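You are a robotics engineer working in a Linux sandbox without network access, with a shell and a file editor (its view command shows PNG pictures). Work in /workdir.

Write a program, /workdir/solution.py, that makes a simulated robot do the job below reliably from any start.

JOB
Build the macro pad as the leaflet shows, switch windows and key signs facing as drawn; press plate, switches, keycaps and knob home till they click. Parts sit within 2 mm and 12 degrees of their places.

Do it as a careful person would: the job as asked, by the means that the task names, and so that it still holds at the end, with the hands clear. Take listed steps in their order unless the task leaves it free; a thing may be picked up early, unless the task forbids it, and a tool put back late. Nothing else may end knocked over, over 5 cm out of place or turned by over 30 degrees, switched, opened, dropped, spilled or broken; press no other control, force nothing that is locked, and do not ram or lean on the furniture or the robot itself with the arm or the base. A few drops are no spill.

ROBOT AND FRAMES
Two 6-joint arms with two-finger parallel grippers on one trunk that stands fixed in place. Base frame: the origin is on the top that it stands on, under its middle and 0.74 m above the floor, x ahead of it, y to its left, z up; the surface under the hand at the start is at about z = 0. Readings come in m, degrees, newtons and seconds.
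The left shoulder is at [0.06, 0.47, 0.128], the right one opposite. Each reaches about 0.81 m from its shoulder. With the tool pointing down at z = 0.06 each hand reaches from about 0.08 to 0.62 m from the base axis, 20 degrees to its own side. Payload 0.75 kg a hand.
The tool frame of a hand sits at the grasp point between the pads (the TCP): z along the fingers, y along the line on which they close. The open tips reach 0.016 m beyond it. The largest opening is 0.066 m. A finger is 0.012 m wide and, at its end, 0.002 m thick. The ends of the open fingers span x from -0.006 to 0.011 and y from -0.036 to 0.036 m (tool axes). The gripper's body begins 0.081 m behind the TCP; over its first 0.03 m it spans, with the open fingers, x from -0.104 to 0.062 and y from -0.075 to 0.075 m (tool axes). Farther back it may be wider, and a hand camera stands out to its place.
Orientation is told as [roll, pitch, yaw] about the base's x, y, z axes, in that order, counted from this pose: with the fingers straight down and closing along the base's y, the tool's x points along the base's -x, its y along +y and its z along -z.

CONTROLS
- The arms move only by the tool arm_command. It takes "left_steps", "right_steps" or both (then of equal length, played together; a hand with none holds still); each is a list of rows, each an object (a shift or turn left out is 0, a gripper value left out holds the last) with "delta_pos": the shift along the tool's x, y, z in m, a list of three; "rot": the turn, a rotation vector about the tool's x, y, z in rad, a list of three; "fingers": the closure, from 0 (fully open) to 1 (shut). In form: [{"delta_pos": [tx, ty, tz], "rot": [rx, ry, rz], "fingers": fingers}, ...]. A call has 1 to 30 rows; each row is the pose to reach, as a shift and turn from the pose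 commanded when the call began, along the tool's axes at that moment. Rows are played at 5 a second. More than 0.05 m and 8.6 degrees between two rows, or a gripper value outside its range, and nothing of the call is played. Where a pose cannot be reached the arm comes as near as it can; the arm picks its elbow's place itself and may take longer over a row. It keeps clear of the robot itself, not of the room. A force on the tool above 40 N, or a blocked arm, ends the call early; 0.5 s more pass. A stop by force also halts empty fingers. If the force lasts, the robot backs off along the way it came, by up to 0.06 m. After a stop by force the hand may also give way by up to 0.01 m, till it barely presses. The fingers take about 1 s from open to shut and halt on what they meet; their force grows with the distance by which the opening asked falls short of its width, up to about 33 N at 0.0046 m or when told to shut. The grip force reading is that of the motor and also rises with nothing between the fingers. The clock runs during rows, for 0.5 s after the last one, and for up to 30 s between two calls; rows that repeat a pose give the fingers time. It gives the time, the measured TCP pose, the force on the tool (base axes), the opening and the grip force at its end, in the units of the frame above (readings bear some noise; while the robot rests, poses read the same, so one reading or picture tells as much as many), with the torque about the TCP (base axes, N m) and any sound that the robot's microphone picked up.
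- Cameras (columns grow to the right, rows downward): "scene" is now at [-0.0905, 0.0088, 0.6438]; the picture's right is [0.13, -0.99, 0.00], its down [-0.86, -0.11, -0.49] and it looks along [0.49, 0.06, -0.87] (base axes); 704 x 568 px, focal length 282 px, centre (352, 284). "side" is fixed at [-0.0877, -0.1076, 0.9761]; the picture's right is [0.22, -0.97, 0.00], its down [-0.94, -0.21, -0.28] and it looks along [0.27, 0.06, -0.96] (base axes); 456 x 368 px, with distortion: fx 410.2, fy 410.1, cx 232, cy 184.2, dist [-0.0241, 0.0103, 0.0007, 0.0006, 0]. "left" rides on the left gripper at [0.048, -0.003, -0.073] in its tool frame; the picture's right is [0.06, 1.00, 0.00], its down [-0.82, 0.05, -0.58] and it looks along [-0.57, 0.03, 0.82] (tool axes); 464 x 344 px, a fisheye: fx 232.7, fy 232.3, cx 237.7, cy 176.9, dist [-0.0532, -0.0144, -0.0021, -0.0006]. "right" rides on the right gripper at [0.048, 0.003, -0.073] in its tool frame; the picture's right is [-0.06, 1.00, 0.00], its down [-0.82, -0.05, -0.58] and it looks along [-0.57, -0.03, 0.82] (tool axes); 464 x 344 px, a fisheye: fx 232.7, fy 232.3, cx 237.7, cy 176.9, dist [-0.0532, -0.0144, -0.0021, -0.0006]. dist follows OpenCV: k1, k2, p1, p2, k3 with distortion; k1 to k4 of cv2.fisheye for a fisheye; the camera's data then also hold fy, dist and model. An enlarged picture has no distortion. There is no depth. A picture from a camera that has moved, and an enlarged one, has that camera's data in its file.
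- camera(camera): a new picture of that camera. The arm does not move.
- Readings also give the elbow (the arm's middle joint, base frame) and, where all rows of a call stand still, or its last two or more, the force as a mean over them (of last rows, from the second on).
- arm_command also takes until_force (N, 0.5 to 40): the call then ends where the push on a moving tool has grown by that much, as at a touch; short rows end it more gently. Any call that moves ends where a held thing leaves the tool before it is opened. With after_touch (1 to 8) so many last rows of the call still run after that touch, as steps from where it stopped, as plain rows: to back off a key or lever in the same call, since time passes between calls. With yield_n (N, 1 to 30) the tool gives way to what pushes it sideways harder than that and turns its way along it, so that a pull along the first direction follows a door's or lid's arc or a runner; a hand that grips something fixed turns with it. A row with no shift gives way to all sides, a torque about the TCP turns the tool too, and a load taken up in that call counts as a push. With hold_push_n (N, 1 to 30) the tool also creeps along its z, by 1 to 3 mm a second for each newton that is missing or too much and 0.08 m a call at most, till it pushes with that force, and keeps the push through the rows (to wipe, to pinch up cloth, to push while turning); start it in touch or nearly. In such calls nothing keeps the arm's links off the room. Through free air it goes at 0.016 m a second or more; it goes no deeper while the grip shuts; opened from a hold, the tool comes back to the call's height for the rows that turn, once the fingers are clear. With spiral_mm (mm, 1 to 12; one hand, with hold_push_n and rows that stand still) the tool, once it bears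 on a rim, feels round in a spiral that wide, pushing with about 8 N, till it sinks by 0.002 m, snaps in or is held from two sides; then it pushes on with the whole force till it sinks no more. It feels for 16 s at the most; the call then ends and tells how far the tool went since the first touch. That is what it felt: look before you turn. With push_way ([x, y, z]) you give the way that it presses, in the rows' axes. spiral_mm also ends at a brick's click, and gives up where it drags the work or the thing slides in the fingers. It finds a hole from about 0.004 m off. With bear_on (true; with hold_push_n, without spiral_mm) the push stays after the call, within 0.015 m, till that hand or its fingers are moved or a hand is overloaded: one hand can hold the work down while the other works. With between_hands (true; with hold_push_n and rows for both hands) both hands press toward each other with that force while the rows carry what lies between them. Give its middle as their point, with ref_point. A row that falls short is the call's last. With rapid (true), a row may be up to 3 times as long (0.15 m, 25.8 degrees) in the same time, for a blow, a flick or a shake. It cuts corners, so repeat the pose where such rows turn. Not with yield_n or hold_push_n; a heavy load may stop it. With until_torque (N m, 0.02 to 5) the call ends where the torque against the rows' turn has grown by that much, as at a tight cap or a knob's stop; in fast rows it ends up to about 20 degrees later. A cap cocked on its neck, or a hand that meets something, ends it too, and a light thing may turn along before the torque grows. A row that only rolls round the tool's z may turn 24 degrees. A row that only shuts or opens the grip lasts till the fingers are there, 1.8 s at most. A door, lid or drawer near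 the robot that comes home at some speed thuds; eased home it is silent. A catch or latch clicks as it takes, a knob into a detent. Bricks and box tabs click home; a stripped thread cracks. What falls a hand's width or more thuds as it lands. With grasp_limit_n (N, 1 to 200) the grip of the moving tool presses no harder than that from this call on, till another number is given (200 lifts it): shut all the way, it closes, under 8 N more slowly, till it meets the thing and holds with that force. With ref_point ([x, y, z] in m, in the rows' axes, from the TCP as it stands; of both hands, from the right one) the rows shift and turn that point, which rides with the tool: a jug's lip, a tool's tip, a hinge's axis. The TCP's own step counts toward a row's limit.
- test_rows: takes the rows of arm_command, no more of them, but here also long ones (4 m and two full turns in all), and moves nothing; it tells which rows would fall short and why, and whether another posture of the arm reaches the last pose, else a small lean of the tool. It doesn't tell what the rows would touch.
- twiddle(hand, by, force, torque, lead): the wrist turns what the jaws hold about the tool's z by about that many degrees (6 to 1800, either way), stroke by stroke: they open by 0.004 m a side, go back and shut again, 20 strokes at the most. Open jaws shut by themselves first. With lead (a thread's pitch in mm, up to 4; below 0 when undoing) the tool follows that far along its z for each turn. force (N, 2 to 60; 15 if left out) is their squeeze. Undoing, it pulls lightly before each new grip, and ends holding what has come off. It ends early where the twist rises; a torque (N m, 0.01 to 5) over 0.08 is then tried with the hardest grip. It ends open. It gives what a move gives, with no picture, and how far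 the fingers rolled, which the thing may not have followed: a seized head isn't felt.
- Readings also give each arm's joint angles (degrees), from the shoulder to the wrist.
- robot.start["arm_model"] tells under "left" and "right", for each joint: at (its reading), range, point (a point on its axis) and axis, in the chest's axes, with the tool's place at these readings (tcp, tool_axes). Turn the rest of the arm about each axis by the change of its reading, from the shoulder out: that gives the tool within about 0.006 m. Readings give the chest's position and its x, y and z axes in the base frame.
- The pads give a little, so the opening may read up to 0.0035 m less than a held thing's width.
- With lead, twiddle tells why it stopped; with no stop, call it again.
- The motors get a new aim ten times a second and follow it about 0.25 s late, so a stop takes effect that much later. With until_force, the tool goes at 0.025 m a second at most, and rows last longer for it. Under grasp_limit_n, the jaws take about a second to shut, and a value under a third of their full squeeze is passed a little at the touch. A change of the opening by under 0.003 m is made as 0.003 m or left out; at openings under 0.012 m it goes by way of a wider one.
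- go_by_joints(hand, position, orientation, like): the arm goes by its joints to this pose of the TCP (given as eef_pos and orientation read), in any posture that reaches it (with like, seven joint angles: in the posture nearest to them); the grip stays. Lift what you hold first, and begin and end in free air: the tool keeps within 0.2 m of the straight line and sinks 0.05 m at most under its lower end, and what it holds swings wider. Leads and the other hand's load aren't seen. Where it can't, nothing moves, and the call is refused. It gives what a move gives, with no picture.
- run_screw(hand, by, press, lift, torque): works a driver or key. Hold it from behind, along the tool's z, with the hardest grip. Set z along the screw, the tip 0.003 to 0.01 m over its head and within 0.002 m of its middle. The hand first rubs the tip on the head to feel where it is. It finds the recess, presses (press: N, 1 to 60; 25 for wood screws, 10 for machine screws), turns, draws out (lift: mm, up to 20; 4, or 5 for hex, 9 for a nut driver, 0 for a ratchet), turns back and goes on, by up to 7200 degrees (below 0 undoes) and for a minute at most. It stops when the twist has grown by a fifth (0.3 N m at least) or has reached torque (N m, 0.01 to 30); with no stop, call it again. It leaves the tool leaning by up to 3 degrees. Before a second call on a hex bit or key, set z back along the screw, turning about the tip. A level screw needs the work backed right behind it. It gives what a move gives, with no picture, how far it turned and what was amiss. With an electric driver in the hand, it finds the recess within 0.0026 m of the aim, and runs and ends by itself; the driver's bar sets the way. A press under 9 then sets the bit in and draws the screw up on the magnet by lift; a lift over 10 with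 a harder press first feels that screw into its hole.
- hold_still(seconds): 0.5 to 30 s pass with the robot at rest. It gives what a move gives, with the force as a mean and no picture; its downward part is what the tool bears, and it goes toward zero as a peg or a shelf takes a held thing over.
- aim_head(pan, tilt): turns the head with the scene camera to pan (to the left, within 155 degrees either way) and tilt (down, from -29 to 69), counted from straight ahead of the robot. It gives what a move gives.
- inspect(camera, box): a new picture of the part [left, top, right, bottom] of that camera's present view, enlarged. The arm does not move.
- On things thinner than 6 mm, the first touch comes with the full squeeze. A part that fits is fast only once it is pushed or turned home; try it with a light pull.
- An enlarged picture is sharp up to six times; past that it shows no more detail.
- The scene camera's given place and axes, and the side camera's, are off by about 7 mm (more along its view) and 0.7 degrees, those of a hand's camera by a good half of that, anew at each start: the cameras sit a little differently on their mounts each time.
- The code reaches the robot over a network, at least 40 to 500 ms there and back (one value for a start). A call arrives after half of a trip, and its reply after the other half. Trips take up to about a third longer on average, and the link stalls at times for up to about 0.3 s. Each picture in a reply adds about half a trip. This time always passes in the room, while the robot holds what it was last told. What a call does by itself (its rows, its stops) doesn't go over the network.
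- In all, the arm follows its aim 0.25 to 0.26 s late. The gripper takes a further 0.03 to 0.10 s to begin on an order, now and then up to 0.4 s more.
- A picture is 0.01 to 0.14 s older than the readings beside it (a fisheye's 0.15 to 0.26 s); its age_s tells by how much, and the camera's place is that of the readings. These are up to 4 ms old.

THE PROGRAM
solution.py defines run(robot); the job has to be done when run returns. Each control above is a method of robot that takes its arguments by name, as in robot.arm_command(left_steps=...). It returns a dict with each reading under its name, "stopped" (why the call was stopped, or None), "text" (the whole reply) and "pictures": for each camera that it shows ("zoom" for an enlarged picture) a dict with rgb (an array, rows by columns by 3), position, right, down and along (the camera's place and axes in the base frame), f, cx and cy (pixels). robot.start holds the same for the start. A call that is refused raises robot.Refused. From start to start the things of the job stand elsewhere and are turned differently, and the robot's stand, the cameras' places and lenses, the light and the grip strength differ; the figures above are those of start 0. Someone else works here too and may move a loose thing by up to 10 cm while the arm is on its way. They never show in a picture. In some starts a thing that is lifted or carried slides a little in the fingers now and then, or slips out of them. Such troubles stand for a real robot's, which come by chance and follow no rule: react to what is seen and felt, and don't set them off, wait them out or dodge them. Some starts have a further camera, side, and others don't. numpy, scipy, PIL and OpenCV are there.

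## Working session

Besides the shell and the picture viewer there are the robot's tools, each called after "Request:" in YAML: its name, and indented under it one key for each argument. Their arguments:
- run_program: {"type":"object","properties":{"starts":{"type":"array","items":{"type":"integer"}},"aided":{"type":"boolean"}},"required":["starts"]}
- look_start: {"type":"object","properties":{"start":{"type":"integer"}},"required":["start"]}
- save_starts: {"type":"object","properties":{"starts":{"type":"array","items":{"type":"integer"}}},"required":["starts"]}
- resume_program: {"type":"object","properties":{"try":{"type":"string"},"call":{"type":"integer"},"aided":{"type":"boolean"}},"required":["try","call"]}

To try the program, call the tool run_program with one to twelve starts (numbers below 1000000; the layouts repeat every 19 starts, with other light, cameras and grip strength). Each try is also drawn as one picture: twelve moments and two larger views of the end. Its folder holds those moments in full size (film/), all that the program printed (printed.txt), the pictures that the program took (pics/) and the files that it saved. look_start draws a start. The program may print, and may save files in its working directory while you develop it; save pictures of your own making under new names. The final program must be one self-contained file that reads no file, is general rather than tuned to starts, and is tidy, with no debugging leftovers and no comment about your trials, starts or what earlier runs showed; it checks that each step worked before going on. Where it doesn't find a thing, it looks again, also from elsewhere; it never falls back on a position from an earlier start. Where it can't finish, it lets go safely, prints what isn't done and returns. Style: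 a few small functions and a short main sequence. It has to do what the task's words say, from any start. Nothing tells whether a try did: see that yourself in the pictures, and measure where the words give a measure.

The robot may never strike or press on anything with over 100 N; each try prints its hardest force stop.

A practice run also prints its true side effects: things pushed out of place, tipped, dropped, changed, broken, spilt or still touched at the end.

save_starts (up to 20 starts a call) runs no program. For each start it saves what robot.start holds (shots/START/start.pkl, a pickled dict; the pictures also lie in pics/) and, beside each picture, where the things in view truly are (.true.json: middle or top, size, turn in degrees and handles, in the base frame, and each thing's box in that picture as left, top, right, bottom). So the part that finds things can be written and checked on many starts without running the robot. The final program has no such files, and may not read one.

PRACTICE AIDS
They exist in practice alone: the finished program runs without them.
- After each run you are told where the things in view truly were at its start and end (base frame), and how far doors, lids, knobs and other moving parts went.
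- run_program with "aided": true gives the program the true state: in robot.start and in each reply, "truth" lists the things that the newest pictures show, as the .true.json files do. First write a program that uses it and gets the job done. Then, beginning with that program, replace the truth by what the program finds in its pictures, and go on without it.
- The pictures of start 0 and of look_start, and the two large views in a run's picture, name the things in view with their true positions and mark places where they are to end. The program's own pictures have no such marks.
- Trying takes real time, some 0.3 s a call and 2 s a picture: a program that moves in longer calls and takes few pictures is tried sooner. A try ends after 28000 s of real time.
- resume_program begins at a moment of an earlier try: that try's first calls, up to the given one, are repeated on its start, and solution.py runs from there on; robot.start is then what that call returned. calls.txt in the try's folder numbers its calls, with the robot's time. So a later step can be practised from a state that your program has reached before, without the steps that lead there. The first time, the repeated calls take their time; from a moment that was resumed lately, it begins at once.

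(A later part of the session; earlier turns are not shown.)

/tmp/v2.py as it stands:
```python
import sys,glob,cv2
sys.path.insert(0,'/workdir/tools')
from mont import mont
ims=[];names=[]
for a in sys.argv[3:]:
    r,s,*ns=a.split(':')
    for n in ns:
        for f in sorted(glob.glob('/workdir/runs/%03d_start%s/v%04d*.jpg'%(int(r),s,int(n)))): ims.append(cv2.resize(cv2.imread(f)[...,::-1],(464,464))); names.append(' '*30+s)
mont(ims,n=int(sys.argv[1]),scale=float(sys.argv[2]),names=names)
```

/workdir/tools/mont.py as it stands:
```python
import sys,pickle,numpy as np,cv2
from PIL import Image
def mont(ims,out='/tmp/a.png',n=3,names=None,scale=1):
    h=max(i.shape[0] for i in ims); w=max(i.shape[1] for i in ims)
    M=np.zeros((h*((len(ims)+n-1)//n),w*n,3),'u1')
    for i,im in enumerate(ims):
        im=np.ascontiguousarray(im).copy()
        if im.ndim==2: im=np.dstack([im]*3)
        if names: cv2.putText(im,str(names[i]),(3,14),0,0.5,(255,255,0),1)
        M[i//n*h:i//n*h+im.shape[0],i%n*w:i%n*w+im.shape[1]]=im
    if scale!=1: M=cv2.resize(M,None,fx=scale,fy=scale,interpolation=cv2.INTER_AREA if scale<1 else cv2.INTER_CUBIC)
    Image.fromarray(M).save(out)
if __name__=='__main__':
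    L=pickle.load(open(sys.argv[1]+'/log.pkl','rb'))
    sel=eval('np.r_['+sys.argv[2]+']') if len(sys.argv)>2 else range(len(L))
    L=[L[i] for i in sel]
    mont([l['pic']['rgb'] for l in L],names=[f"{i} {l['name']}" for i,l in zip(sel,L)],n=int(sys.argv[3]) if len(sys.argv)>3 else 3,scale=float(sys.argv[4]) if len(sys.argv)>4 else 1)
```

View /tmp/a.png

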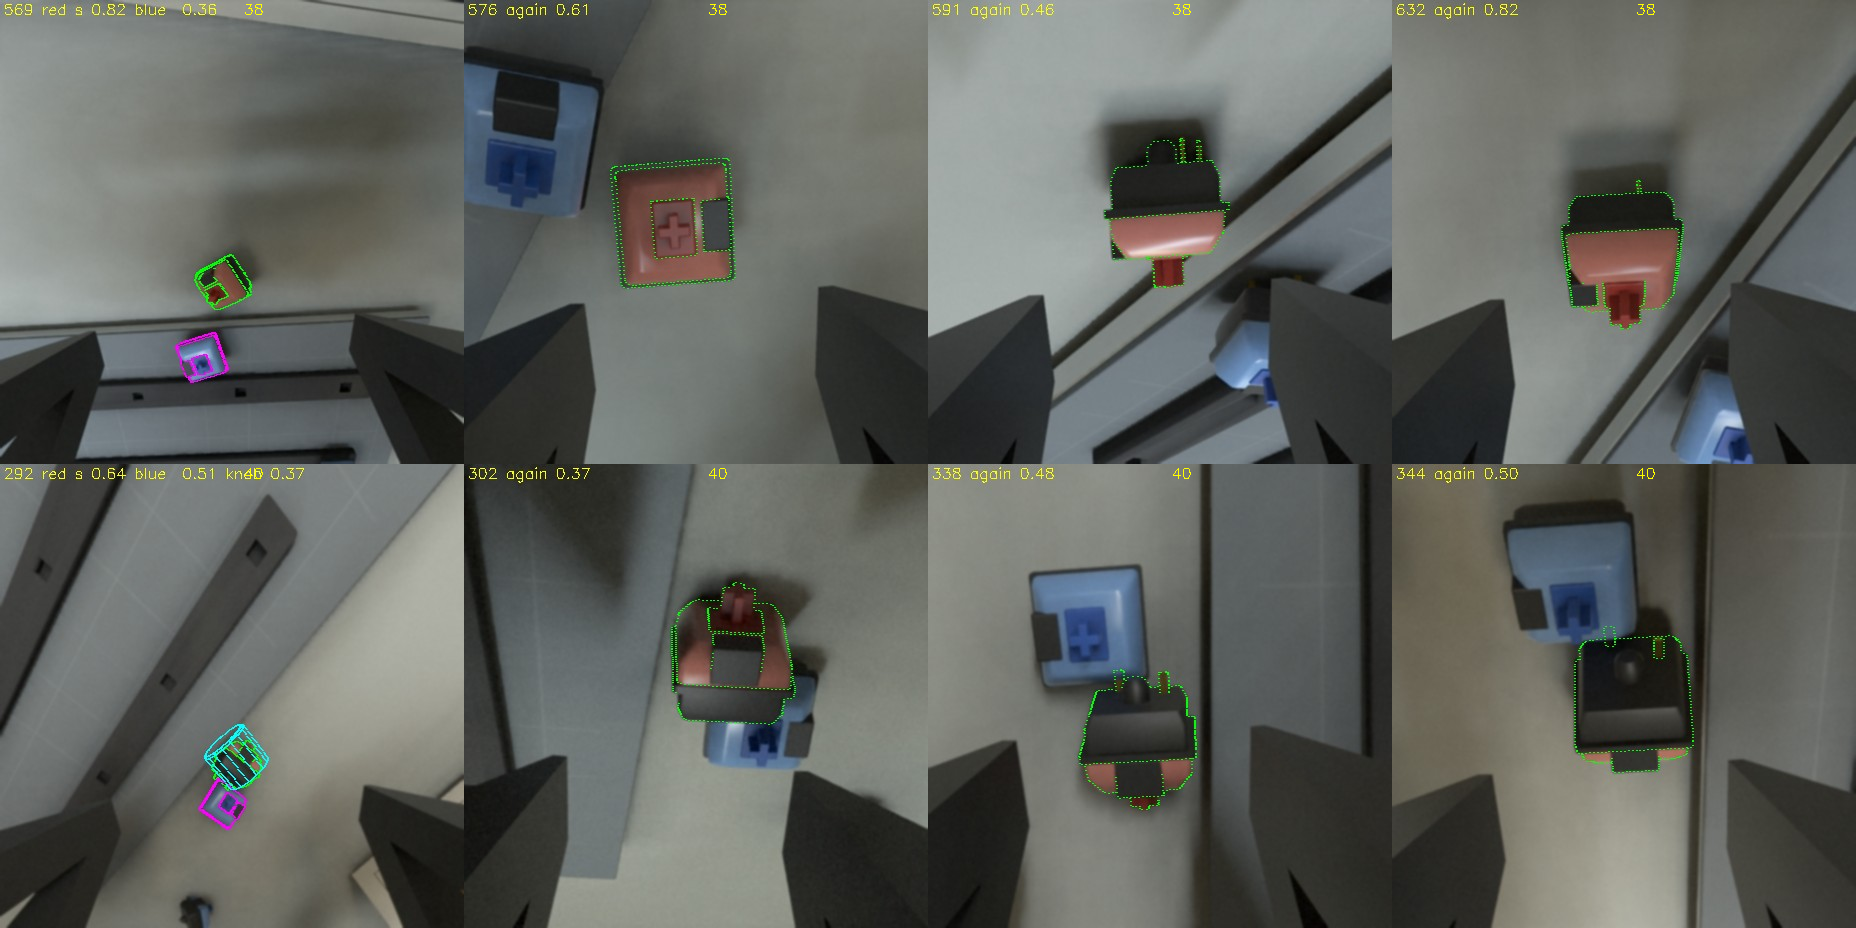

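```bash
cd /workdir; sed -n '/=== step 3 /,/=== step 4/p' runs/034_start47/log.txt | cut -c1-140 | grep -v "miss \| pad " | sed -n '8,48p'; echo ...;  sed -n '/=== step 5 red switch attempt 1/,$p' runs/034_start47/log.txt | cut -c1-140 | head -14
```

```text
red switch: something is in the fingers' way
=== step 3 red switch attempt 1 call 280
    284 left scan [ 53. 149. -20.] red switch 0.63 [ 52. 146. -20.] t3;
    284 grip 126 left lean 11 in part 12
    291 again [-1.92  2.21 -2.43  2.65  1.94 -0.48] 0.80 t1
    291 grip 46 left lean 6 in part 6
    296 again [-2.96  0.41 -0.26  0.42 -0.18 -0.23] 0.85 t1
    296 grip 43 left lean 6 in part 6
      settled 1 [-0.12 -0.39  1.8   0.1   0.2   0.02]
    304 held [-0.03  0.1   0.96  0.17  0.46 -0.03] 0.85 w 14.3
    309 held [ 0.02 -0.27  0.44  0.44 -0.14 -0.21] 0.68 w 14.3
      settled 1 [-0.14 -0.34 -0.77  0.25  0.21  0.03]
    313 reach tip [-43.02  -9.05  -1.3 ] F [ 0.8 -1.8  1.9] w 14.3 t 470 stopped in row 4 (left hand): F; the commanded pos
    part off [-0.22  1.49  4.8   0.09  0.16 -0.12]
    314 spiral tip [-44.52  -9.71  -1.56] F [ 2.6 -1.8 11.1] w 14.3 t 488  the left tool went since the first touch: [-0.0006, 0.0014, 0.0]
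    part off [-1.81  0.82  4.55  0.2  -0.74 -0.9 ]
    316 held [ 0.04  0.04 -0.14 -0.24 -0.15 -0.09] 0.64 w 14.3
      settled 4 [ 0.44 -0.3  -0.12  0.22 -0.06  0.02]
    326 reach tip [-44.1  -11.18   0.39] F [-0.2  1.3  0. ] w 14.3 t 498 stopped in row 4 (left hand): F; the commanded pos
    part off [-1.26 -0.6   6.36 -0.15  0.18  0.1 ]
    327 spiral tip [-44.2   -5.88   0.35] F [-2.3 -2.4 14.4] w 14.3 t 515  the left tool went since the first touch: [0.0058, 0.0001, 0.0]
    part off [-1.45  4.76  6.31 -0.66 -1.13 -1.81]
    329 held [-0.03  0.12 -0.18  0.53 -0.54  0.27] 0.69 w 14.3
      settled 2 [-0.09 -0.21 -1.06  0.09  0.03  0.07]
    335 reach tip [-43.17 -10.42   1.26] F [ 0.5  1.1 -0.1] w 14.3 t 522 stopped in row 3 (left hand): F; the commanded pos
    part off [-0.3   0.32  7.04 -0.03  0.12 -0.16]
    336 spiral tip [-43.53 -10.52   0.99] F [-1.2  3.4 13.4] w 14.3 t 539  the left tool went since the first touch: [0.0, -0.0001, 0.0]
    part off [-0.7   0.24  6.77 -0.14 -0.48 -1.01]
    338 held [ 0.07 -0.13  0.1  -0.46 -0.35 -0.25] 0.69 w 14.3
      settled 8 [-0.26 -0.06 -0.84  0.04 -0.4   0.25]
    356 reach tip [-43.83 -11.55   1.06] F [-1.   2.6 -0.7] w 14.3 t 556 stopped in row 3 (left hand): F; the commanded pos
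    part off [-0.85 -1.    6.94  0.09  0.28 -0.13]
    357 spiral tip [-44.06 -13.2    0.79] F [ 0.9 -3.1  8.2] w 14.3 t 573  the left tool went since the first touch: [-0.0014, 0.0009, 0.000
    part off [-1.2  -2.61  6.67 -0.31 -1.23 -1.47]
red switch: it does not go in
=== step 3 red switch attempt 2 call 357
    359 set down [ -0.   80.  -11.4   0.   -0.  180. ] tilt 0
    365 landed tip [  1.25  80.9  -13.03] F [-0.6  0.6  0. ] w 14.3 t 589 stopped in row 4 (left hand): F; the commanded pos
    375 left scan [ -0.  80. -10.] blue switch 0.74 [ -3. 124. -10.] t3; red switch 0.71 [  0.  80. -10.] t1;
    375 grip 4 left lean 1 in part 0
    382 again [-0.93  0.12 -0.87  0.91  1.4  -0.57] 0.95 t1
...
=== step 5 red switch attempt 1 call 1007
    1015 left scan [-36.  76. -21.] red switch 0.68 [-37.  80. -12.] t122;
    1015 grip 205 left lean 32 in part 90
    1022 again [-4.04  9.85  3.31 -0.92 -0.63  0.34] 0.49 t123
    1022 grip 286 left lean 3 in part 120
    1029 again [ 2.18  1.18  1.92 -0.    0.19  0.23] 0.78 t123
    1029 grip 233 left lean 3 in part 120
      settled 1 [-0.44  0.37  0.03  0.07  0.03  0.06]
    miss [-0.68  0.91 -1.78] [-1.5  3.5 16.7]
    1039 held [ 0.01 -5.46 -3.87  0.72  1.55  0.43] 0.86 w 14.3
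red switch: there is no free spot for it
=== step 5 red switch attempt 2 call 1039
red switch: there is no free spot for it
=== step 5 red switch attempt 3 call 1041
```

```bash
cd /workdir; grep -h "fingers \[" runs/034_*/log.txt | tr '\n' ' '; sed -n '4,18p' runs/034_start47/log.txt | cut -c1-100; python3 /tmp/v2.py 4 1 34:47:296:304:309:310:1022:1029:1039:382
```

```text
    fingers [3.55 4.78 0.3 ] 0.79     fingers [-0.44 -6.36  6.37] 0.83     fingers [-0.83 -1.83 -1.27] 0.91     fingers [ 0.32 -1.81  1.34] 0.77     fingers [ 4.45 -2.86 -3.1 ] 0.92     fingers [-4.14  1.21  3.6 ] 0.94     fingers [-0.69  1.29  4.22] 0.85     fingers [-1.63 -1.05 -0.25] 0.85     fingers [-3.65  2.75  1.53] 0.89     fingers [-5.05 -1.49 -2.54] 0.94     fingers [ 0.59  4.91 -4.51] 0.73     fingers [1.84 3.76 1.84] 0.85     fingers [ 7.99  0.44 -2.93] 0.87     fingers [ 0.61 -0.03  1.55] 0.93     fingers [ 3.09  3.88 -1.94] 0.74     fingers [-5.87  0.13 -0.7 ] 0.97     fingers [ 1.14 -4.34 -3.02] 0.92     fingers [-3.45 -3.13  2.54] 0.78     fingers [-1.13  0.24  3.42] 0.86     fingers [ 5.03 -2.53 -0.59] 0.84     fingers [-0.88  4.    0.19] 0.89     fingers [-3.85  1.12  2.22] 0.93     fingers [ 5.65  1.1  -1.86] 0.76     fingers [ 3.58  0.34 -0.03] 0.73     jig [ 5.21  5.05 -6.23  1.96 -0.58 -2.72] 0.78
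    jig [ 2.19 -0.53 -2.05  0.99 -0.4   0.45] 0.81
    jig [-2.05 -0.96  2.27  0.19  0.83  0.57] 0.79
    jig [ 0.42 -0.17  0.23 -0.56 -0.39 -0.61] 0.81
    jig [ 0.7   1.15  0.58  0.02 -0.12  0.29] 0.78
    jig [-1.27  0.69 -0.43  0.34  0.47  0.16] 0.82
    fingers [-5.87  0.13 -0.7 ] 0.97
    jig [15.22  1.61 -3.24 -0.52  0.62  0.71] 0.76
    jig [-0.54 -0.3   0.21 -0.18  0.38 -0.66] 0.77
    jig [-1.35  1.46 -0.91  0.74 -0.18 -0.2 ] 0.79
    jig [-0.69  1.06  0.63  0.62  0.88  0.76] 0.77
    jig [ 0.67 -3.96 -0.41 -0.44 -0.35 -0.56] 0.76
    jig [ 2.05  2.24  1.01 -0.25 -0.86  0.46] 0.80
== checkpoint 41 built 0 cpu 76
=== step 0 board attempt 0 call 41
```

View /tmp/a.png

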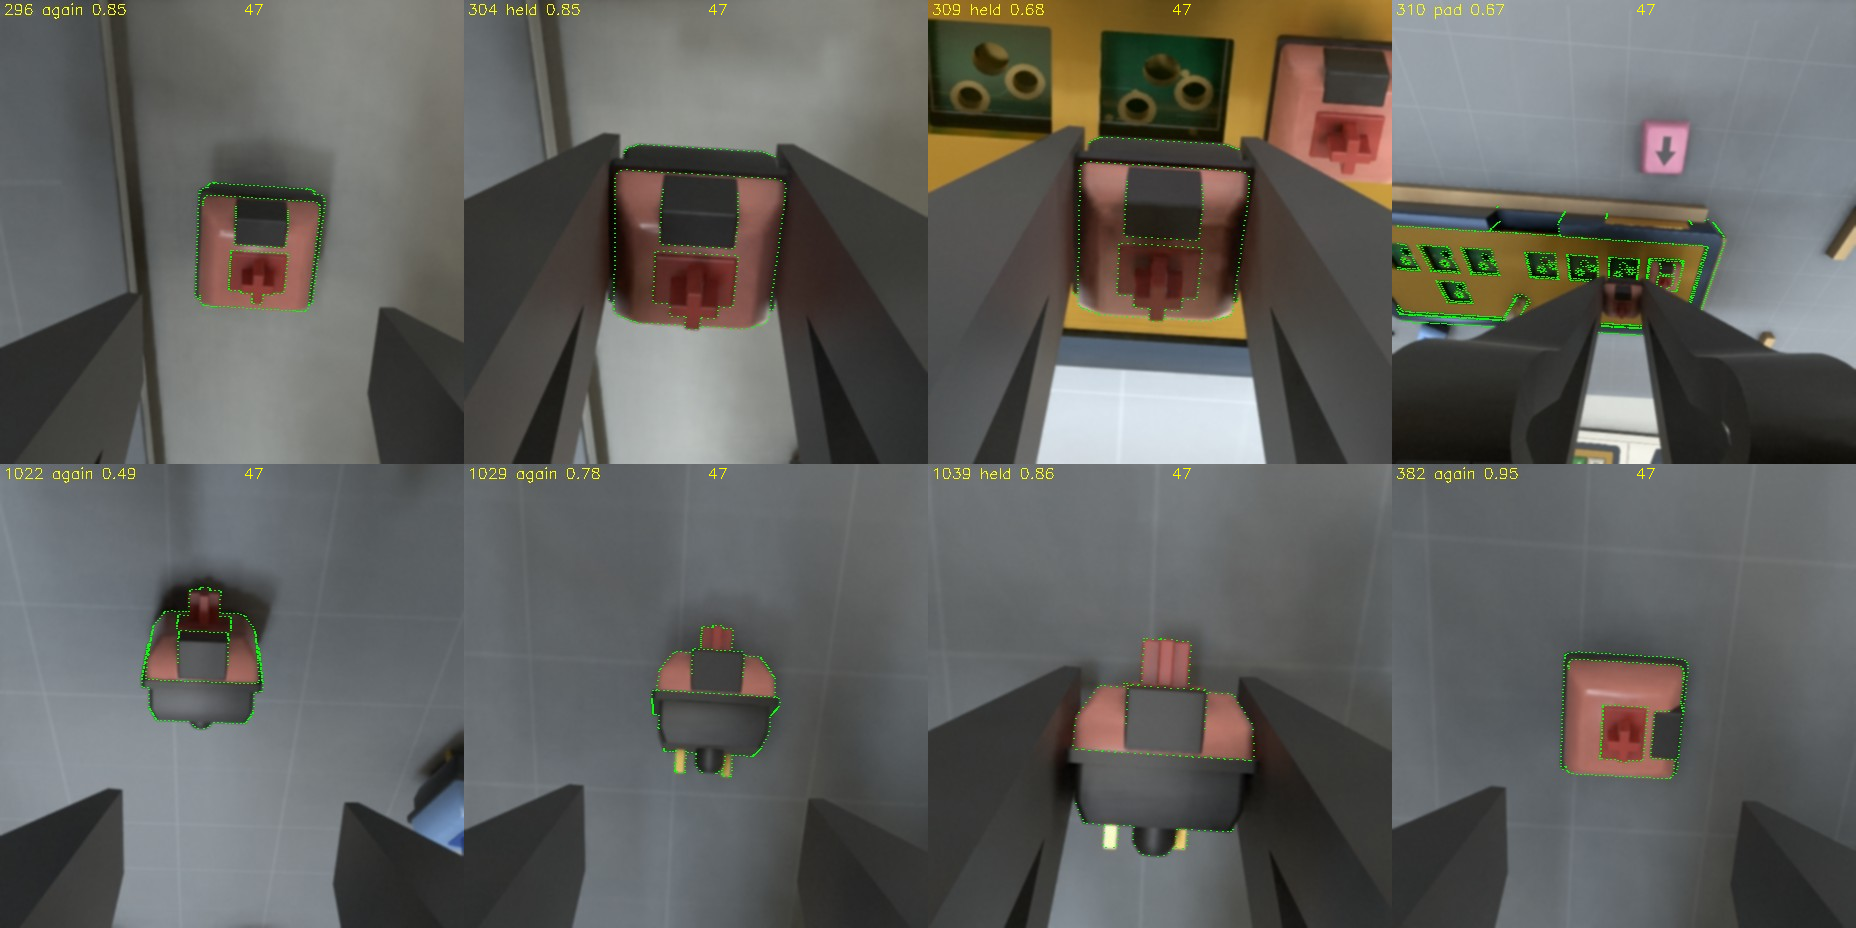

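```bash
cd /workdir; ls; wc -l src/*.py; cat tools/mk.sh; cat tools/final.sh; cat tools/tail.py
```

```text
old
pics
runs
shots
solution.py
src
start0
tools
   64 src/a_geom.py
   85 src/b_model.py
  123 src/c_see.py
   96 src/d_parts.py
  200 src/e_find.py
  235 src/f_arm.py
  246 src/g_bench.py
  259 src/h_job.py
 1308 total
#!/bin/bash
# mk.sh ["args of main"] : development build
cd /workdir; cat src/*.py tools/tail.py > solution.py; echo "def run(robot): main(robot${1:+,$1})" >> solution.py; python3 -m pyflakes solution.py 2>/dev/null | grep -v "redefin\|unused"; python3 -c "import solution"
#!/bin/bash
cd /workdir; cat src/*.py | grep -v '#D$' > solution.py; python3 -m pyflakes solution.py; python3 -c "import solution"; wc solution.py; awk 'length>125' solution.py | wc -l

# ================= development tail
import pickle, time, os, glob
np.set_printoptions(precision=2,suppress=True,linewidth=170)
import builtins
def print(*a,**k):
    with open('log.txt','a') as f: builtins.print(*a,file=f)
    if a and isinstance(a[0],str) and a[0].startswith(('Not done','Done','Ended')): builtins.print(*a)
NOTES={}; CALLS=[0]; CAP=[1e9,19]
class Cap(Exception): pass
class Counted:
    def __init__(s,robot): s.r=robot; s.start=robot.start; s.Refused=robot.Refused
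    def __getattr__(s,k):
        f=getattr(s.r,k)
        def g(**kw):
            CALLS[0]+=1
            if CALLS[0]>CAP[0]: CAP[0]=1e9; raise Cap()
            try: r=f(**kw)
            except s.Refused as e: print("   REFUSED",CALLS[0],k,str(e)[:60],np.array(kw.get("position",0)),np.array(kw.get("orientation",0))); CALLS[0]-=1; raise
            st=r.get('stopped') or ''
            if st and 'as much as was asked' not in st: print('   STOP',CALLS[0],k,st.split(';')[0][:110])
            for l in r.get('text','').split('\n'):
                if 'heard' in l: print('   HEARD',CALLS[0],l[:100])
            return r
        return g
def draw(view,things,s=1):
    im=cv2.resize((255*np.clip(view.soft@np.linalg.inv(OPPONENT),0,1)**1.6).astype('u1'),None,fx=s,fy=s,interpolation=cv2.INTER_CUBIC)
    for (m,t,oth),col in zip(things,[(0,255,0),(255,0,255),(0,255,255),(255,255,0)]*19):
        Q,n,c=view.outline(m,t,oth); uv=view.pixels(carry(t,Q))
        for u in uv:
            u=np.round((u+.5)*s-.5).astype(int); im[max(u[1],0):u[1]+1,max(u[0],0):u[0]+2]=col
    return im
def show(view,label,*things):
    im=draw(view,[(t[0],t[1],t[2] if len(t)>2 else ()) for t in things]); cv2.putText(im,f'{CALLS[0]} {label}',(3,14),0,.5,(255,255,0),1)
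    n=CALLS[0]; k=len(glob.glob(f'v{n:04d}*.jpg'))
    cv2.imwrite(f'v{n:04d}_{k}.jpg',im[...,::-1],[1,90])
def note(A,reply,camera):
    NOTES[CALLS[0]]=dict(hand=A.hand,pose=camera,tip=A.tip,opening=A.opening,held=A.held and (A.held.name,A.held.pose),truth=reply.get('truth'))
    pickle.dump(NOTES,open('notes.pkl','wb'))
def said(A,label=''):
    t=A.reply['text']; print('   ',CALLS[0],label,'tip',A.tip[:3,3],'F',A.force,'w %.1f'%A.opening,'t %.0f'%A.reply['time_s'],(A.reply['stopped'] or '').replace('the force on the tool changed by as much as was asked','F')[:50],*[l[:200] for l in t.split('\n') if not l.startswith(('left_','right_','time_s','chest','head','stopped','stops')) and 'joints allow' not in l and 'heard' not in l])
def truth(B,what):
    r=B.robot.camera(camera='scene'); print('    truth',[(t['name'],t['centre'],t['yaw'],t['tilt'],t['foot_top_z']) for t in r.get('truth',[]) if what in t['name']])
def where(A,seat): print('    part off',twist(inv(seat)@A.tip@A.held.pose))
def checkpoint(B):
    if len(B.built)==CAP[1]<19: CAP[1]=19; raise Cap()
    d={k:v for k,v in B.__dict__.items() if k not in('robot','arms','loose','fixed','pad','built')}
    d['_arms']=[{k:v for k,v in A.__dict__.items() if k not in('robot','held')}|{'held':A.held and A.held.__dict__} for A in B.arms]
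    for a in d['_arms']: a['reply']={k:v for k,v in a['reply'].items() if k!='pictures'}; a['lens']=dict(a['lens'],rgb=np.zeros((344,464,0)))
    d['built']=[(p.name,p.pose) for p in B.built]; d['_loose']=[p.__dict__ for p in B.loose]; d['_fixed']=[t[1] for t in B.fixed]; d['_n']=CALLS[0]
    pickle.dump(d,open(f'state{CALLS[0]:04d}.pkl','wb')); print('== checkpoint',CALLS[0],'built',len(B.built),'cpu %.0f'%time.process_time())
def restore(robot,run,n):
    d=pickle.load(open(glob.glob(f'/workdir/runs/{run}*/state{n:04d}.pkl')[0],'rb')); B=Bench.__new__(Bench); B.lost=[]; B.tried=[]; B.robot=robot; CALLS[0]=d.pop('_n'); B.arms=[]
    for a in d.pop('_arms'):
        A=Arm.__new__(Arm); A.__dict__.update(a); A.robot=robot; A.held=A.held and Part(**A.held); B.arms.append(A)
    B.loose=[Part(**p) for p in d.pop('_loose')]; B.fixed=list(zip((GROUND,LEAFLET,STAND),d.pop('_fixed')))
    built=d.pop('built'); B.clicks=[]; B.__dict__.update(d); lost,tried=B.lost,B.tried
    for A in B.arms: A.clicks=B.clicks
    B.built=[]; B.pad=Model(case_solids(),1.2)
    for name,seat in built: B.add(name,seat)
    B.lost,B.tried=lost,tried
    return B

def finale(B):
    print('Done' if len(B.built)==19 else 'Ended',len(B.built),'calls',CALLS[0],'cpu %.0f'%time.process_time())
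    u,v=View(B.robot.camera(camera='scene')['pictures']['scene'],B.head).pixels(0*Z)
    cv2.imwrite('end.png',B.robot.inspect(camera='scene',box=[u-55,v-44,u+55,v+44])['pictures']['zoom']['rgb'][180:380,:,::-1])
_run=run
def main(robot,run=None,n=None,last=19,first=(),cap=3000):
    global Bench
    CAP[:]=cap,last
    if run:
        B=restore(Counted(robot),run,n); k=len(B.built); STEPS[k:]=[STEPS[i] for i in first]+[s for i,s in enumerate(STEPS) if i>=k and i not in first]
        try:
            for name,seat in STEPS[k:]: checkpoint(B); install(B,name,seat)
        except (Trouble,Cap) as e: print('Not done',e)
        withdraw(B)
    else:
        kept=[]; init=Bench.__init__
        Bench.__init__=lambda s,r:(init(s,r),kept.append(s))[0]
        try: _run(Counted(robot))
        except Cap: withdraw(kept[0])
        B=kept[0]
    CAP[:]=1e9,19; checkpoint(B); finale(B)
```

```bash
cd /workdir; cat src/a_geom.py src/b_model.py src/c_see.py
```

```text
import re
from collections import namedtuple
from dataclasses import dataclass
from functools import lru_cache
from itertools import product

import cv2
import numpy as np
from scipy.ndimage import gaussian_filter
from scipy.spatial import ConvexHull
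from scipy.spatial.distance import cdist
from scipy.spatial.transform import Rotation

# ---------------------------------------------------------------- frames (mm, degrees)

X, Y, Z = np.eye(3)


def frame(axes=np.eye(3), origin=(0, 0, 0)):
    T = np.eye(4)
    T[:3, :3], T[:3, 3] = axes, origin
    return T


def shift(*xyz):
    return frame(origin=np.ravel(xyz))


def turn(vector):
    return frame(Rotation.from_rotvec(np.array(vector, float), degrees=True).as_matrix())


def inv(T):
    return frame(T[:3, :3].T, -T[:3, :3].T @ T[:3, 3])


def carry(T, points):
    return np.asarray(points) @ T[:3, :3].T + T[:3, 3]


def length(v):
    return np.linalg.norm(v, axis=-1)


def unit(v):
    return v / (length(v)[..., None] + 1e-12)


def twist(T):
    """A frame as six numbers: shift and rotation vector."""
    return np.r_[T[:3, 3], Rotation.from_matrix(T[:3, :3]).as_rotvec(degrees=True)]


def from_twist(v):
    return shift(v[:3]) @ turn(v[3:])


def angle(a, b):
    return np.degrees(np.arccos(np.clip(unit(a) @ unit(b), -1, 1)))


def swing(a, b):
    """The shortest turn that takes direction a to direction b."""
    return turn(unit(np.cross(a, b) + 1e-9 * X) * angle(a, b))

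# ---------------------------------------------------------------- solid models

COLOURS = {
    "none": (.62, .63, .63), "mat": (.47, .50, .55), "rack": (.12, .12, .12), "wood": (.95, .78, .55),
    "brass": (.80, .58, .17), "rim": (.22, .28, .38), "black": (.14, .14, .14), "window": (.30, .30, .30),
    "light": (1.1, 1.1, 1.05), "board": (.2, .47, .3), "steel": (.60, .58, .53), "mirror": [np.nan] * 3,
    "red top": (1, .56, .48), "blue top": (.54, .72, 1), "red stem": (.80, .28, .25), "blue stem": (.23, .39, .79),
    "white": (.74, .73, .69), "green": (.28, .64, .30), "teal": (.18, .64, .66), "purple": (.58, .33, .75),
    "red": (.70, .21, .19), "yellow": (.92, .79, .20), "orange": (.95, .52, .19), "pink": (.98, .58, .78)}
COLOURS.update({name + " shade": np.multiply(rgb, .6) for name, rgb in COLOURS.items()})
OPPONENT = np.array([(.58, .58, .58), (1.4, -1.4, 0), (.8, .8, -1.6)], "f4").T
TINT = np.sqrt(np.array(list(COLOURS.values()), "f4")) @ OPPONENT


class Model:
    """A union of convex solids, each given by a colour's name and its corners."""

    def __init__(self, solids, step=.5):
        planes, points, ways = [], [], []
        for _, corners in solids:
            hull = ConvexHull(corners)
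            planes.append(np.unique(hull.equations.round(5), axis=0))
            folds = (hull.equations[:, None, :3] * hull.equations[hull.neighbors, :3]).sum(2) < .9995
            for i, k in zip(*np.nonzero(folds & (hull.neighbors > np.arange(len(folds))[:, None]))):
                a, b = hull.points[np.delete(hull.simplices[i], k)]
                n = max(1, int(length(b - a) / step))
                points.append(np.linspace(a, b, 2 * n + 1)[1::2])
                ways.append(np.tile(unit(b - a), (n, 1)))
        self.solids, self.points, self.ways = solids, np.vstack(points), np.vstack(ways)
        self.planes = [p.astype("f4") for p in planes]
        self.labels = [list(COLOURS).index(name) for name, _ in solids]
        self.corners = np.vstack([corners for _, corners in solids])
        self.middle = (self.corners.min(0) + self.corners.max(0)) / 2
        self.centres = np.array([np.mean(corners, 0) for _, corners in solids])
        self.radii = np.array([length(corners - c).max() for (_, corners), c in zip(solids, self.centres)])
        self.levers = np.cross(np.eye(3), self.centres[:, None]).astype("f4")

    def cast(self, origins, rays):
        """How far along each ray the model is met, and with which colour."""
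        depth, label = np.full(len(rays), np.inf, "f4"), np.zeros(len(rays), int)
        origins, ways, rays = (a.T.astype("f4") for a in np.broadcast_arrays(origins, unit(rays), rays))
        moments = np.cross(origins, ways, axis=0)
        for planes, colour, lever, radius in zip(self.planes, self.labels, self.levers, self.radii):
            k = np.flatnonzero(((lever @ ways - moments) ** 2).sum(0) < radius ** 2)
            if not len(k):
                continue
            slope = planes[:, :3] @ rays[:, k] + 1e-12
            t = -(planes[:, :3] @ origins[:, k] + planes[:, 3:]) / slope
            enter, leave = np.where(slope < 0, t, 0).max(0), np.where(slope > 0, t, 1e9).min(0)
            hit = (enter < leave) & (enter < depth[k])
            depth[k[hit]], label[k[hit]] = enter[hit], colour
        return depth, label

    def distance(self, points, most=20):
        """A lower bound of each point's distance from the model; negative inside."""
        gap = np.full(len(points), most, float)
        for planes, k in zip(self.planes, cdist(self.centres, points) < self.radii[:, None] + most):
            gap[k] = np.minimum(gap[k], (planes[:, :3] @ points[k].T + planes[:, 3:]).max(0))
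        return gap


def slab(xs, ys, zs):
    return [(x, y, z) for x in xs for y in ys for z in zs]


def box(width, depth, *zs, r=0):
    """Corners of a centred rectangle, rounded by r, at the heights zs."""
    return [(sx * (width / 2 - r * a), sy * (depth / 2 - r * b), z) for z in zs
            for sx in (-1, 1) for sy in (-1, 1) for a, b in ((0, 1), (.293, .293), (1, 0))]


def disc(size, *zs, at=(0, 0), n=12):
    return [(at[0] + size / 2 * np.cos(a), at[1] + size / 2 * np.sin(a), z)
            for a in np.arange(n) * 2 * np.pi / n for z in zs]


def faced(colour, corners):
    """A prism with a coloured top and dark sides."""
    top = np.max(corners, 0)[2] - .05
    return [(colour, np.maximum(corners, [-1e9, -1e9, top])), ("black", np.minimum(corners, [1e9, 1e9, top]))]


def placed(solids, T):
    return [(name, carry(T, corners)) for name, corners in solids]

# ---------------------------------------------------------------- fitting models to pictures


def camera_pose(picture):
    axes = Rotation.from_matrix(np.c_[picture["right"], picture["down"], picture["along"]])
    return frame(axes.as_matrix(), 1000 * np.array(picture["position"]))


def unsigned(v):
    """Vectors in the plane with their angles doubled, so that opposite ones are equal."""
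    return np.stack([v[..., 0] ** 2 - v[..., 1] ** 2, 2 * v[..., 0] * v[..., 1]], -1)


class View:
    """An undistorted picture and its camera's pose. A thing is a pair of a model and a pose."""

    def __init__(self, picture, pose):
        self.pose, self.f, self.centre = pose, picture["f"], np.array([picture["cx"], picture["cy"]]) - .5
        self.size = np.array(picture["rgb"].shape[1::-1])
        self.soft = cv2.GaussianBlur(np.sqrt(picture["rgb"].astype("f4") / 255) @ OPPONENT, (0, 0), 1)

    def depth(self, points):
        return (points - self.pose[:3, 3]) @ self.pose[:3, 2]

    def pixels(self, points):
        points = carry(inv(self.pose), points)
        return self.f * points[..., :2] / np.maximum(points[..., 2:], 1) + self.centre

    def rays(self, uv):
        return (uv - self.centre) / self.f @ self.pose[:3, :2].T + self.pose[:3, 2]

    def sample(self, uv, grain):
        """Colours at a grid of pixels, averaged over grain pixels."""
        grain = max(1., grain)
        low = np.clip(uv.min((0, 1)) - 2 * grain, 0, self.size - 4 * grain).astype(int)
        high = np.maximum(uv.max((0, 1)) + 3 * grain, low + 4 * grain).astype(int)
        small = cv2.resize(self.soft[low[1]:high[1], low[0]:high[0]], None, fx=1 / grain, fy=1 / grain,
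                           interpolation=cv2.INTER_AREA)
        return cv2.remap(small, ((uv - low + .5) / grain - .5).astype("f4"), None, cv2.INTER_LINEAR,
                         borderMode=cv2.BORDER_REPLICATE)

    def facing(self, point):
        """A frame at the point with its z along the line of sight."""
        return shift(point) @ swing(Z, point - self.pose[:3, 3])

    def trace(self, things, uv):
        """Depth and colour of the nearest thing at these pixels."""
        rays = self.rays(uv)
        depth, label = np.array([model.cast(carry(inv(T), self.pose[:3, 3]), rays @ T[:3, :3])
                                 for model, T in things]).swapaxes(0, 1)
        return depth.min(0), label[depth.argmin(0), np.arange(len(uv))].astype(int)

    def outline(self, model, T, others=()):
        """Visible model points where the colour changes, with the normal and the change there."""
        P, things = carry(T, model.points), [(model, T), *others]
        uv, depth = self.pixels(P), self.depth(P)
        normal = unit(self.pixels(P + .01 * model.ways @ T[:3, :3].T) - uv)[:, ::-1] * [-1, 1]
        k = np.flatnonzero((depth > 5) & (uv > 4).all(1) & (uv < self.size - 5).all(1))
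        k = k[self.trace(things, uv[k])[0] > depth[k] - .15]
        (near_a, a), (near_b, b) = (self.trace(things, uv[k] + side * normal[k]) for side in (-.8, .8))
        edge = (TINT[a] != TINT[b]).any(1) & (np.abs(np.minimum(near_a, near_b) / depth[k] - 1) < 10 / self.f)
        return model.points[k[edge]], normal[k[edge]], np.nan_to_num(TINT[b[edge]] - TINT[a[edge]])

    def edges(self, uv, normal, change, reach):
        """Distance along each normal to the best matching edge, and that edge's strength."""
        steps = np.arange(-reach - 2, reach + 3)
        line = (uv[:, None] + steps[:, None] * normal[:, None]).astype("f4")
        profile = cv2.remap(self.soft, line, None, cv2.INTER_LINEAR, borderMode=cv2.BORDER_REPLICATE)
        slope = (profile[:, 2:] - profile[:, :-2]) / 2
        match = np.maximum((slope * change[:, None]).sum(2), 0) + .08 * np.abs(slope[..., 0])
        match /= length(change)[:, None] + .03
        a, b, c = match[:, :-2], match[:, 1:-1], match[:, 2:]
        peaks = b * ((b >= a) & (b >= c)) * np.exp(-(steps[2:-2] / reach) ** 2)
        best = np.arange(len(uv)), peaks.argmax(1)
        fine = np.clip((a - c)[best] / np.minimum(2 * (a - 2 * b + c)[best], -1e-9), -.5, .5)
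        return steps[2:-2][best[1]] + fine, np.minimum(peaks[best] / .02, 1)

    def fit(self, model, T, others=(), reaches=(2, 1.2, .8, .5, .4), slack=(20, 20)):
        """Pull the outline onto the picture's edges; gives the pose and a score from 0 to 1."""
        start, v, stiff = T, np.zeros(6), np.repeat(slack, 6 // len(slack)) ** -2.
        for reach in reaches:
            points, normal, change = self.outline(model, T, others)
            if len(points) < 20:
                return T, 0
            reach = max(3, int(reach * self.f / np.median(self.depth(carry(T, points)))))
            uv = self.pixels(carry(T, points))
            distance, weight = self.edges(uv, normal, change, reach)

            def miss(v):
                return ((self.pixels(carry(start @ from_twist(v), points)) - uv) * normal).sum(1) - distance
            J = (np.array([miss(v + e) for e in .01 * np.eye(6)]) - miss(v)) / .01
            for spread in np.maximum(reach * np.array([.5, .35, .25, .2]), .6):
                r = miss(v)
                W = J * weight / (1 + (r / spread) ** 2) ** 2 / 4
                v = v - np.linalg.solve(W @ J.T + np.diag(stiff), W @ r + stiff * v)
            T = start @ from_twist(v)
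        return T, np.mean(weight * np.exp(-miss(v) ** 2 / 2))

    def slide(self, model, guesses, reach, others=()):
        """Slide each guess over the picture by up to reach; gives poses and their matches, the best first."""
        scale = self.f / max(self.depth(guesses[0][:3, 3]), 80)
        grain, found = max(1, reach * scale / 24), []
        corners = np.vstack([self.pixels(carry(T, model.corners)) for T in guesses]).clip(0, self.size)
        low, high = np.floor(corners.min(0) - 26 * grain), corners.max(0) + 26 * grain
        small = self.sample(np.dstack(np.meshgrid(*map(np.arange, low, high, [grain] * 2))), grain)
        slope = np.stack(np.gradient(cv2.GaussianBlur(small, (0, 0), .8), axis=(1, 0)), 2)
        size = np.linalg.norm(slope, axis=(2, 3))[..., None]
        cues = np.dstack([slope.reshape(*size.shape[:2], 6) / (size + .02),
                          unsigned(slope[..., 0]) / (size ** 2 + 2 * np.median(size) ** 2 + 1e-9)])
        for T in guesses:
            points, normal, change = self.outline(model, T, others)
            cells = np.round((self.pixels(carry(T, points)) - low) / grain - 24).astype(int)
            wanted = np.c_[normal.repeat(3, 1) * np.tile(unit(change), 2), unsigned(normal) * ~change.any(1)[:, None]]
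            match = sum((cues[v:v + 49, u:u + 49] @ w for (u, v), w in zip(cells, wanted.astype("f4"))), np.zeros((49, 49)))
            v, u = np.unravel_index(match.argmax(), match.shape)
            found.append((shift(self.pose[:3, :2] @ [u - 24, v - 24] * grain / scale) @ T, match.max() / (len(points) + 20)))
        return sorted(found, key=lambda pair: -pair[1])

    def seek(self, model, guesses, reach, others=(), keep=3, **options):
        """Fit the first guess and the few that match best after sliding, and keep the best fit."""
        starts = [guesses[0]] + [T for T, _ in self.slide(model, guesses, reach, others)[:keep]]
        return max((self.fit(model, T, others, **options) for T in starts), key=lambda pair: pair[1])
```

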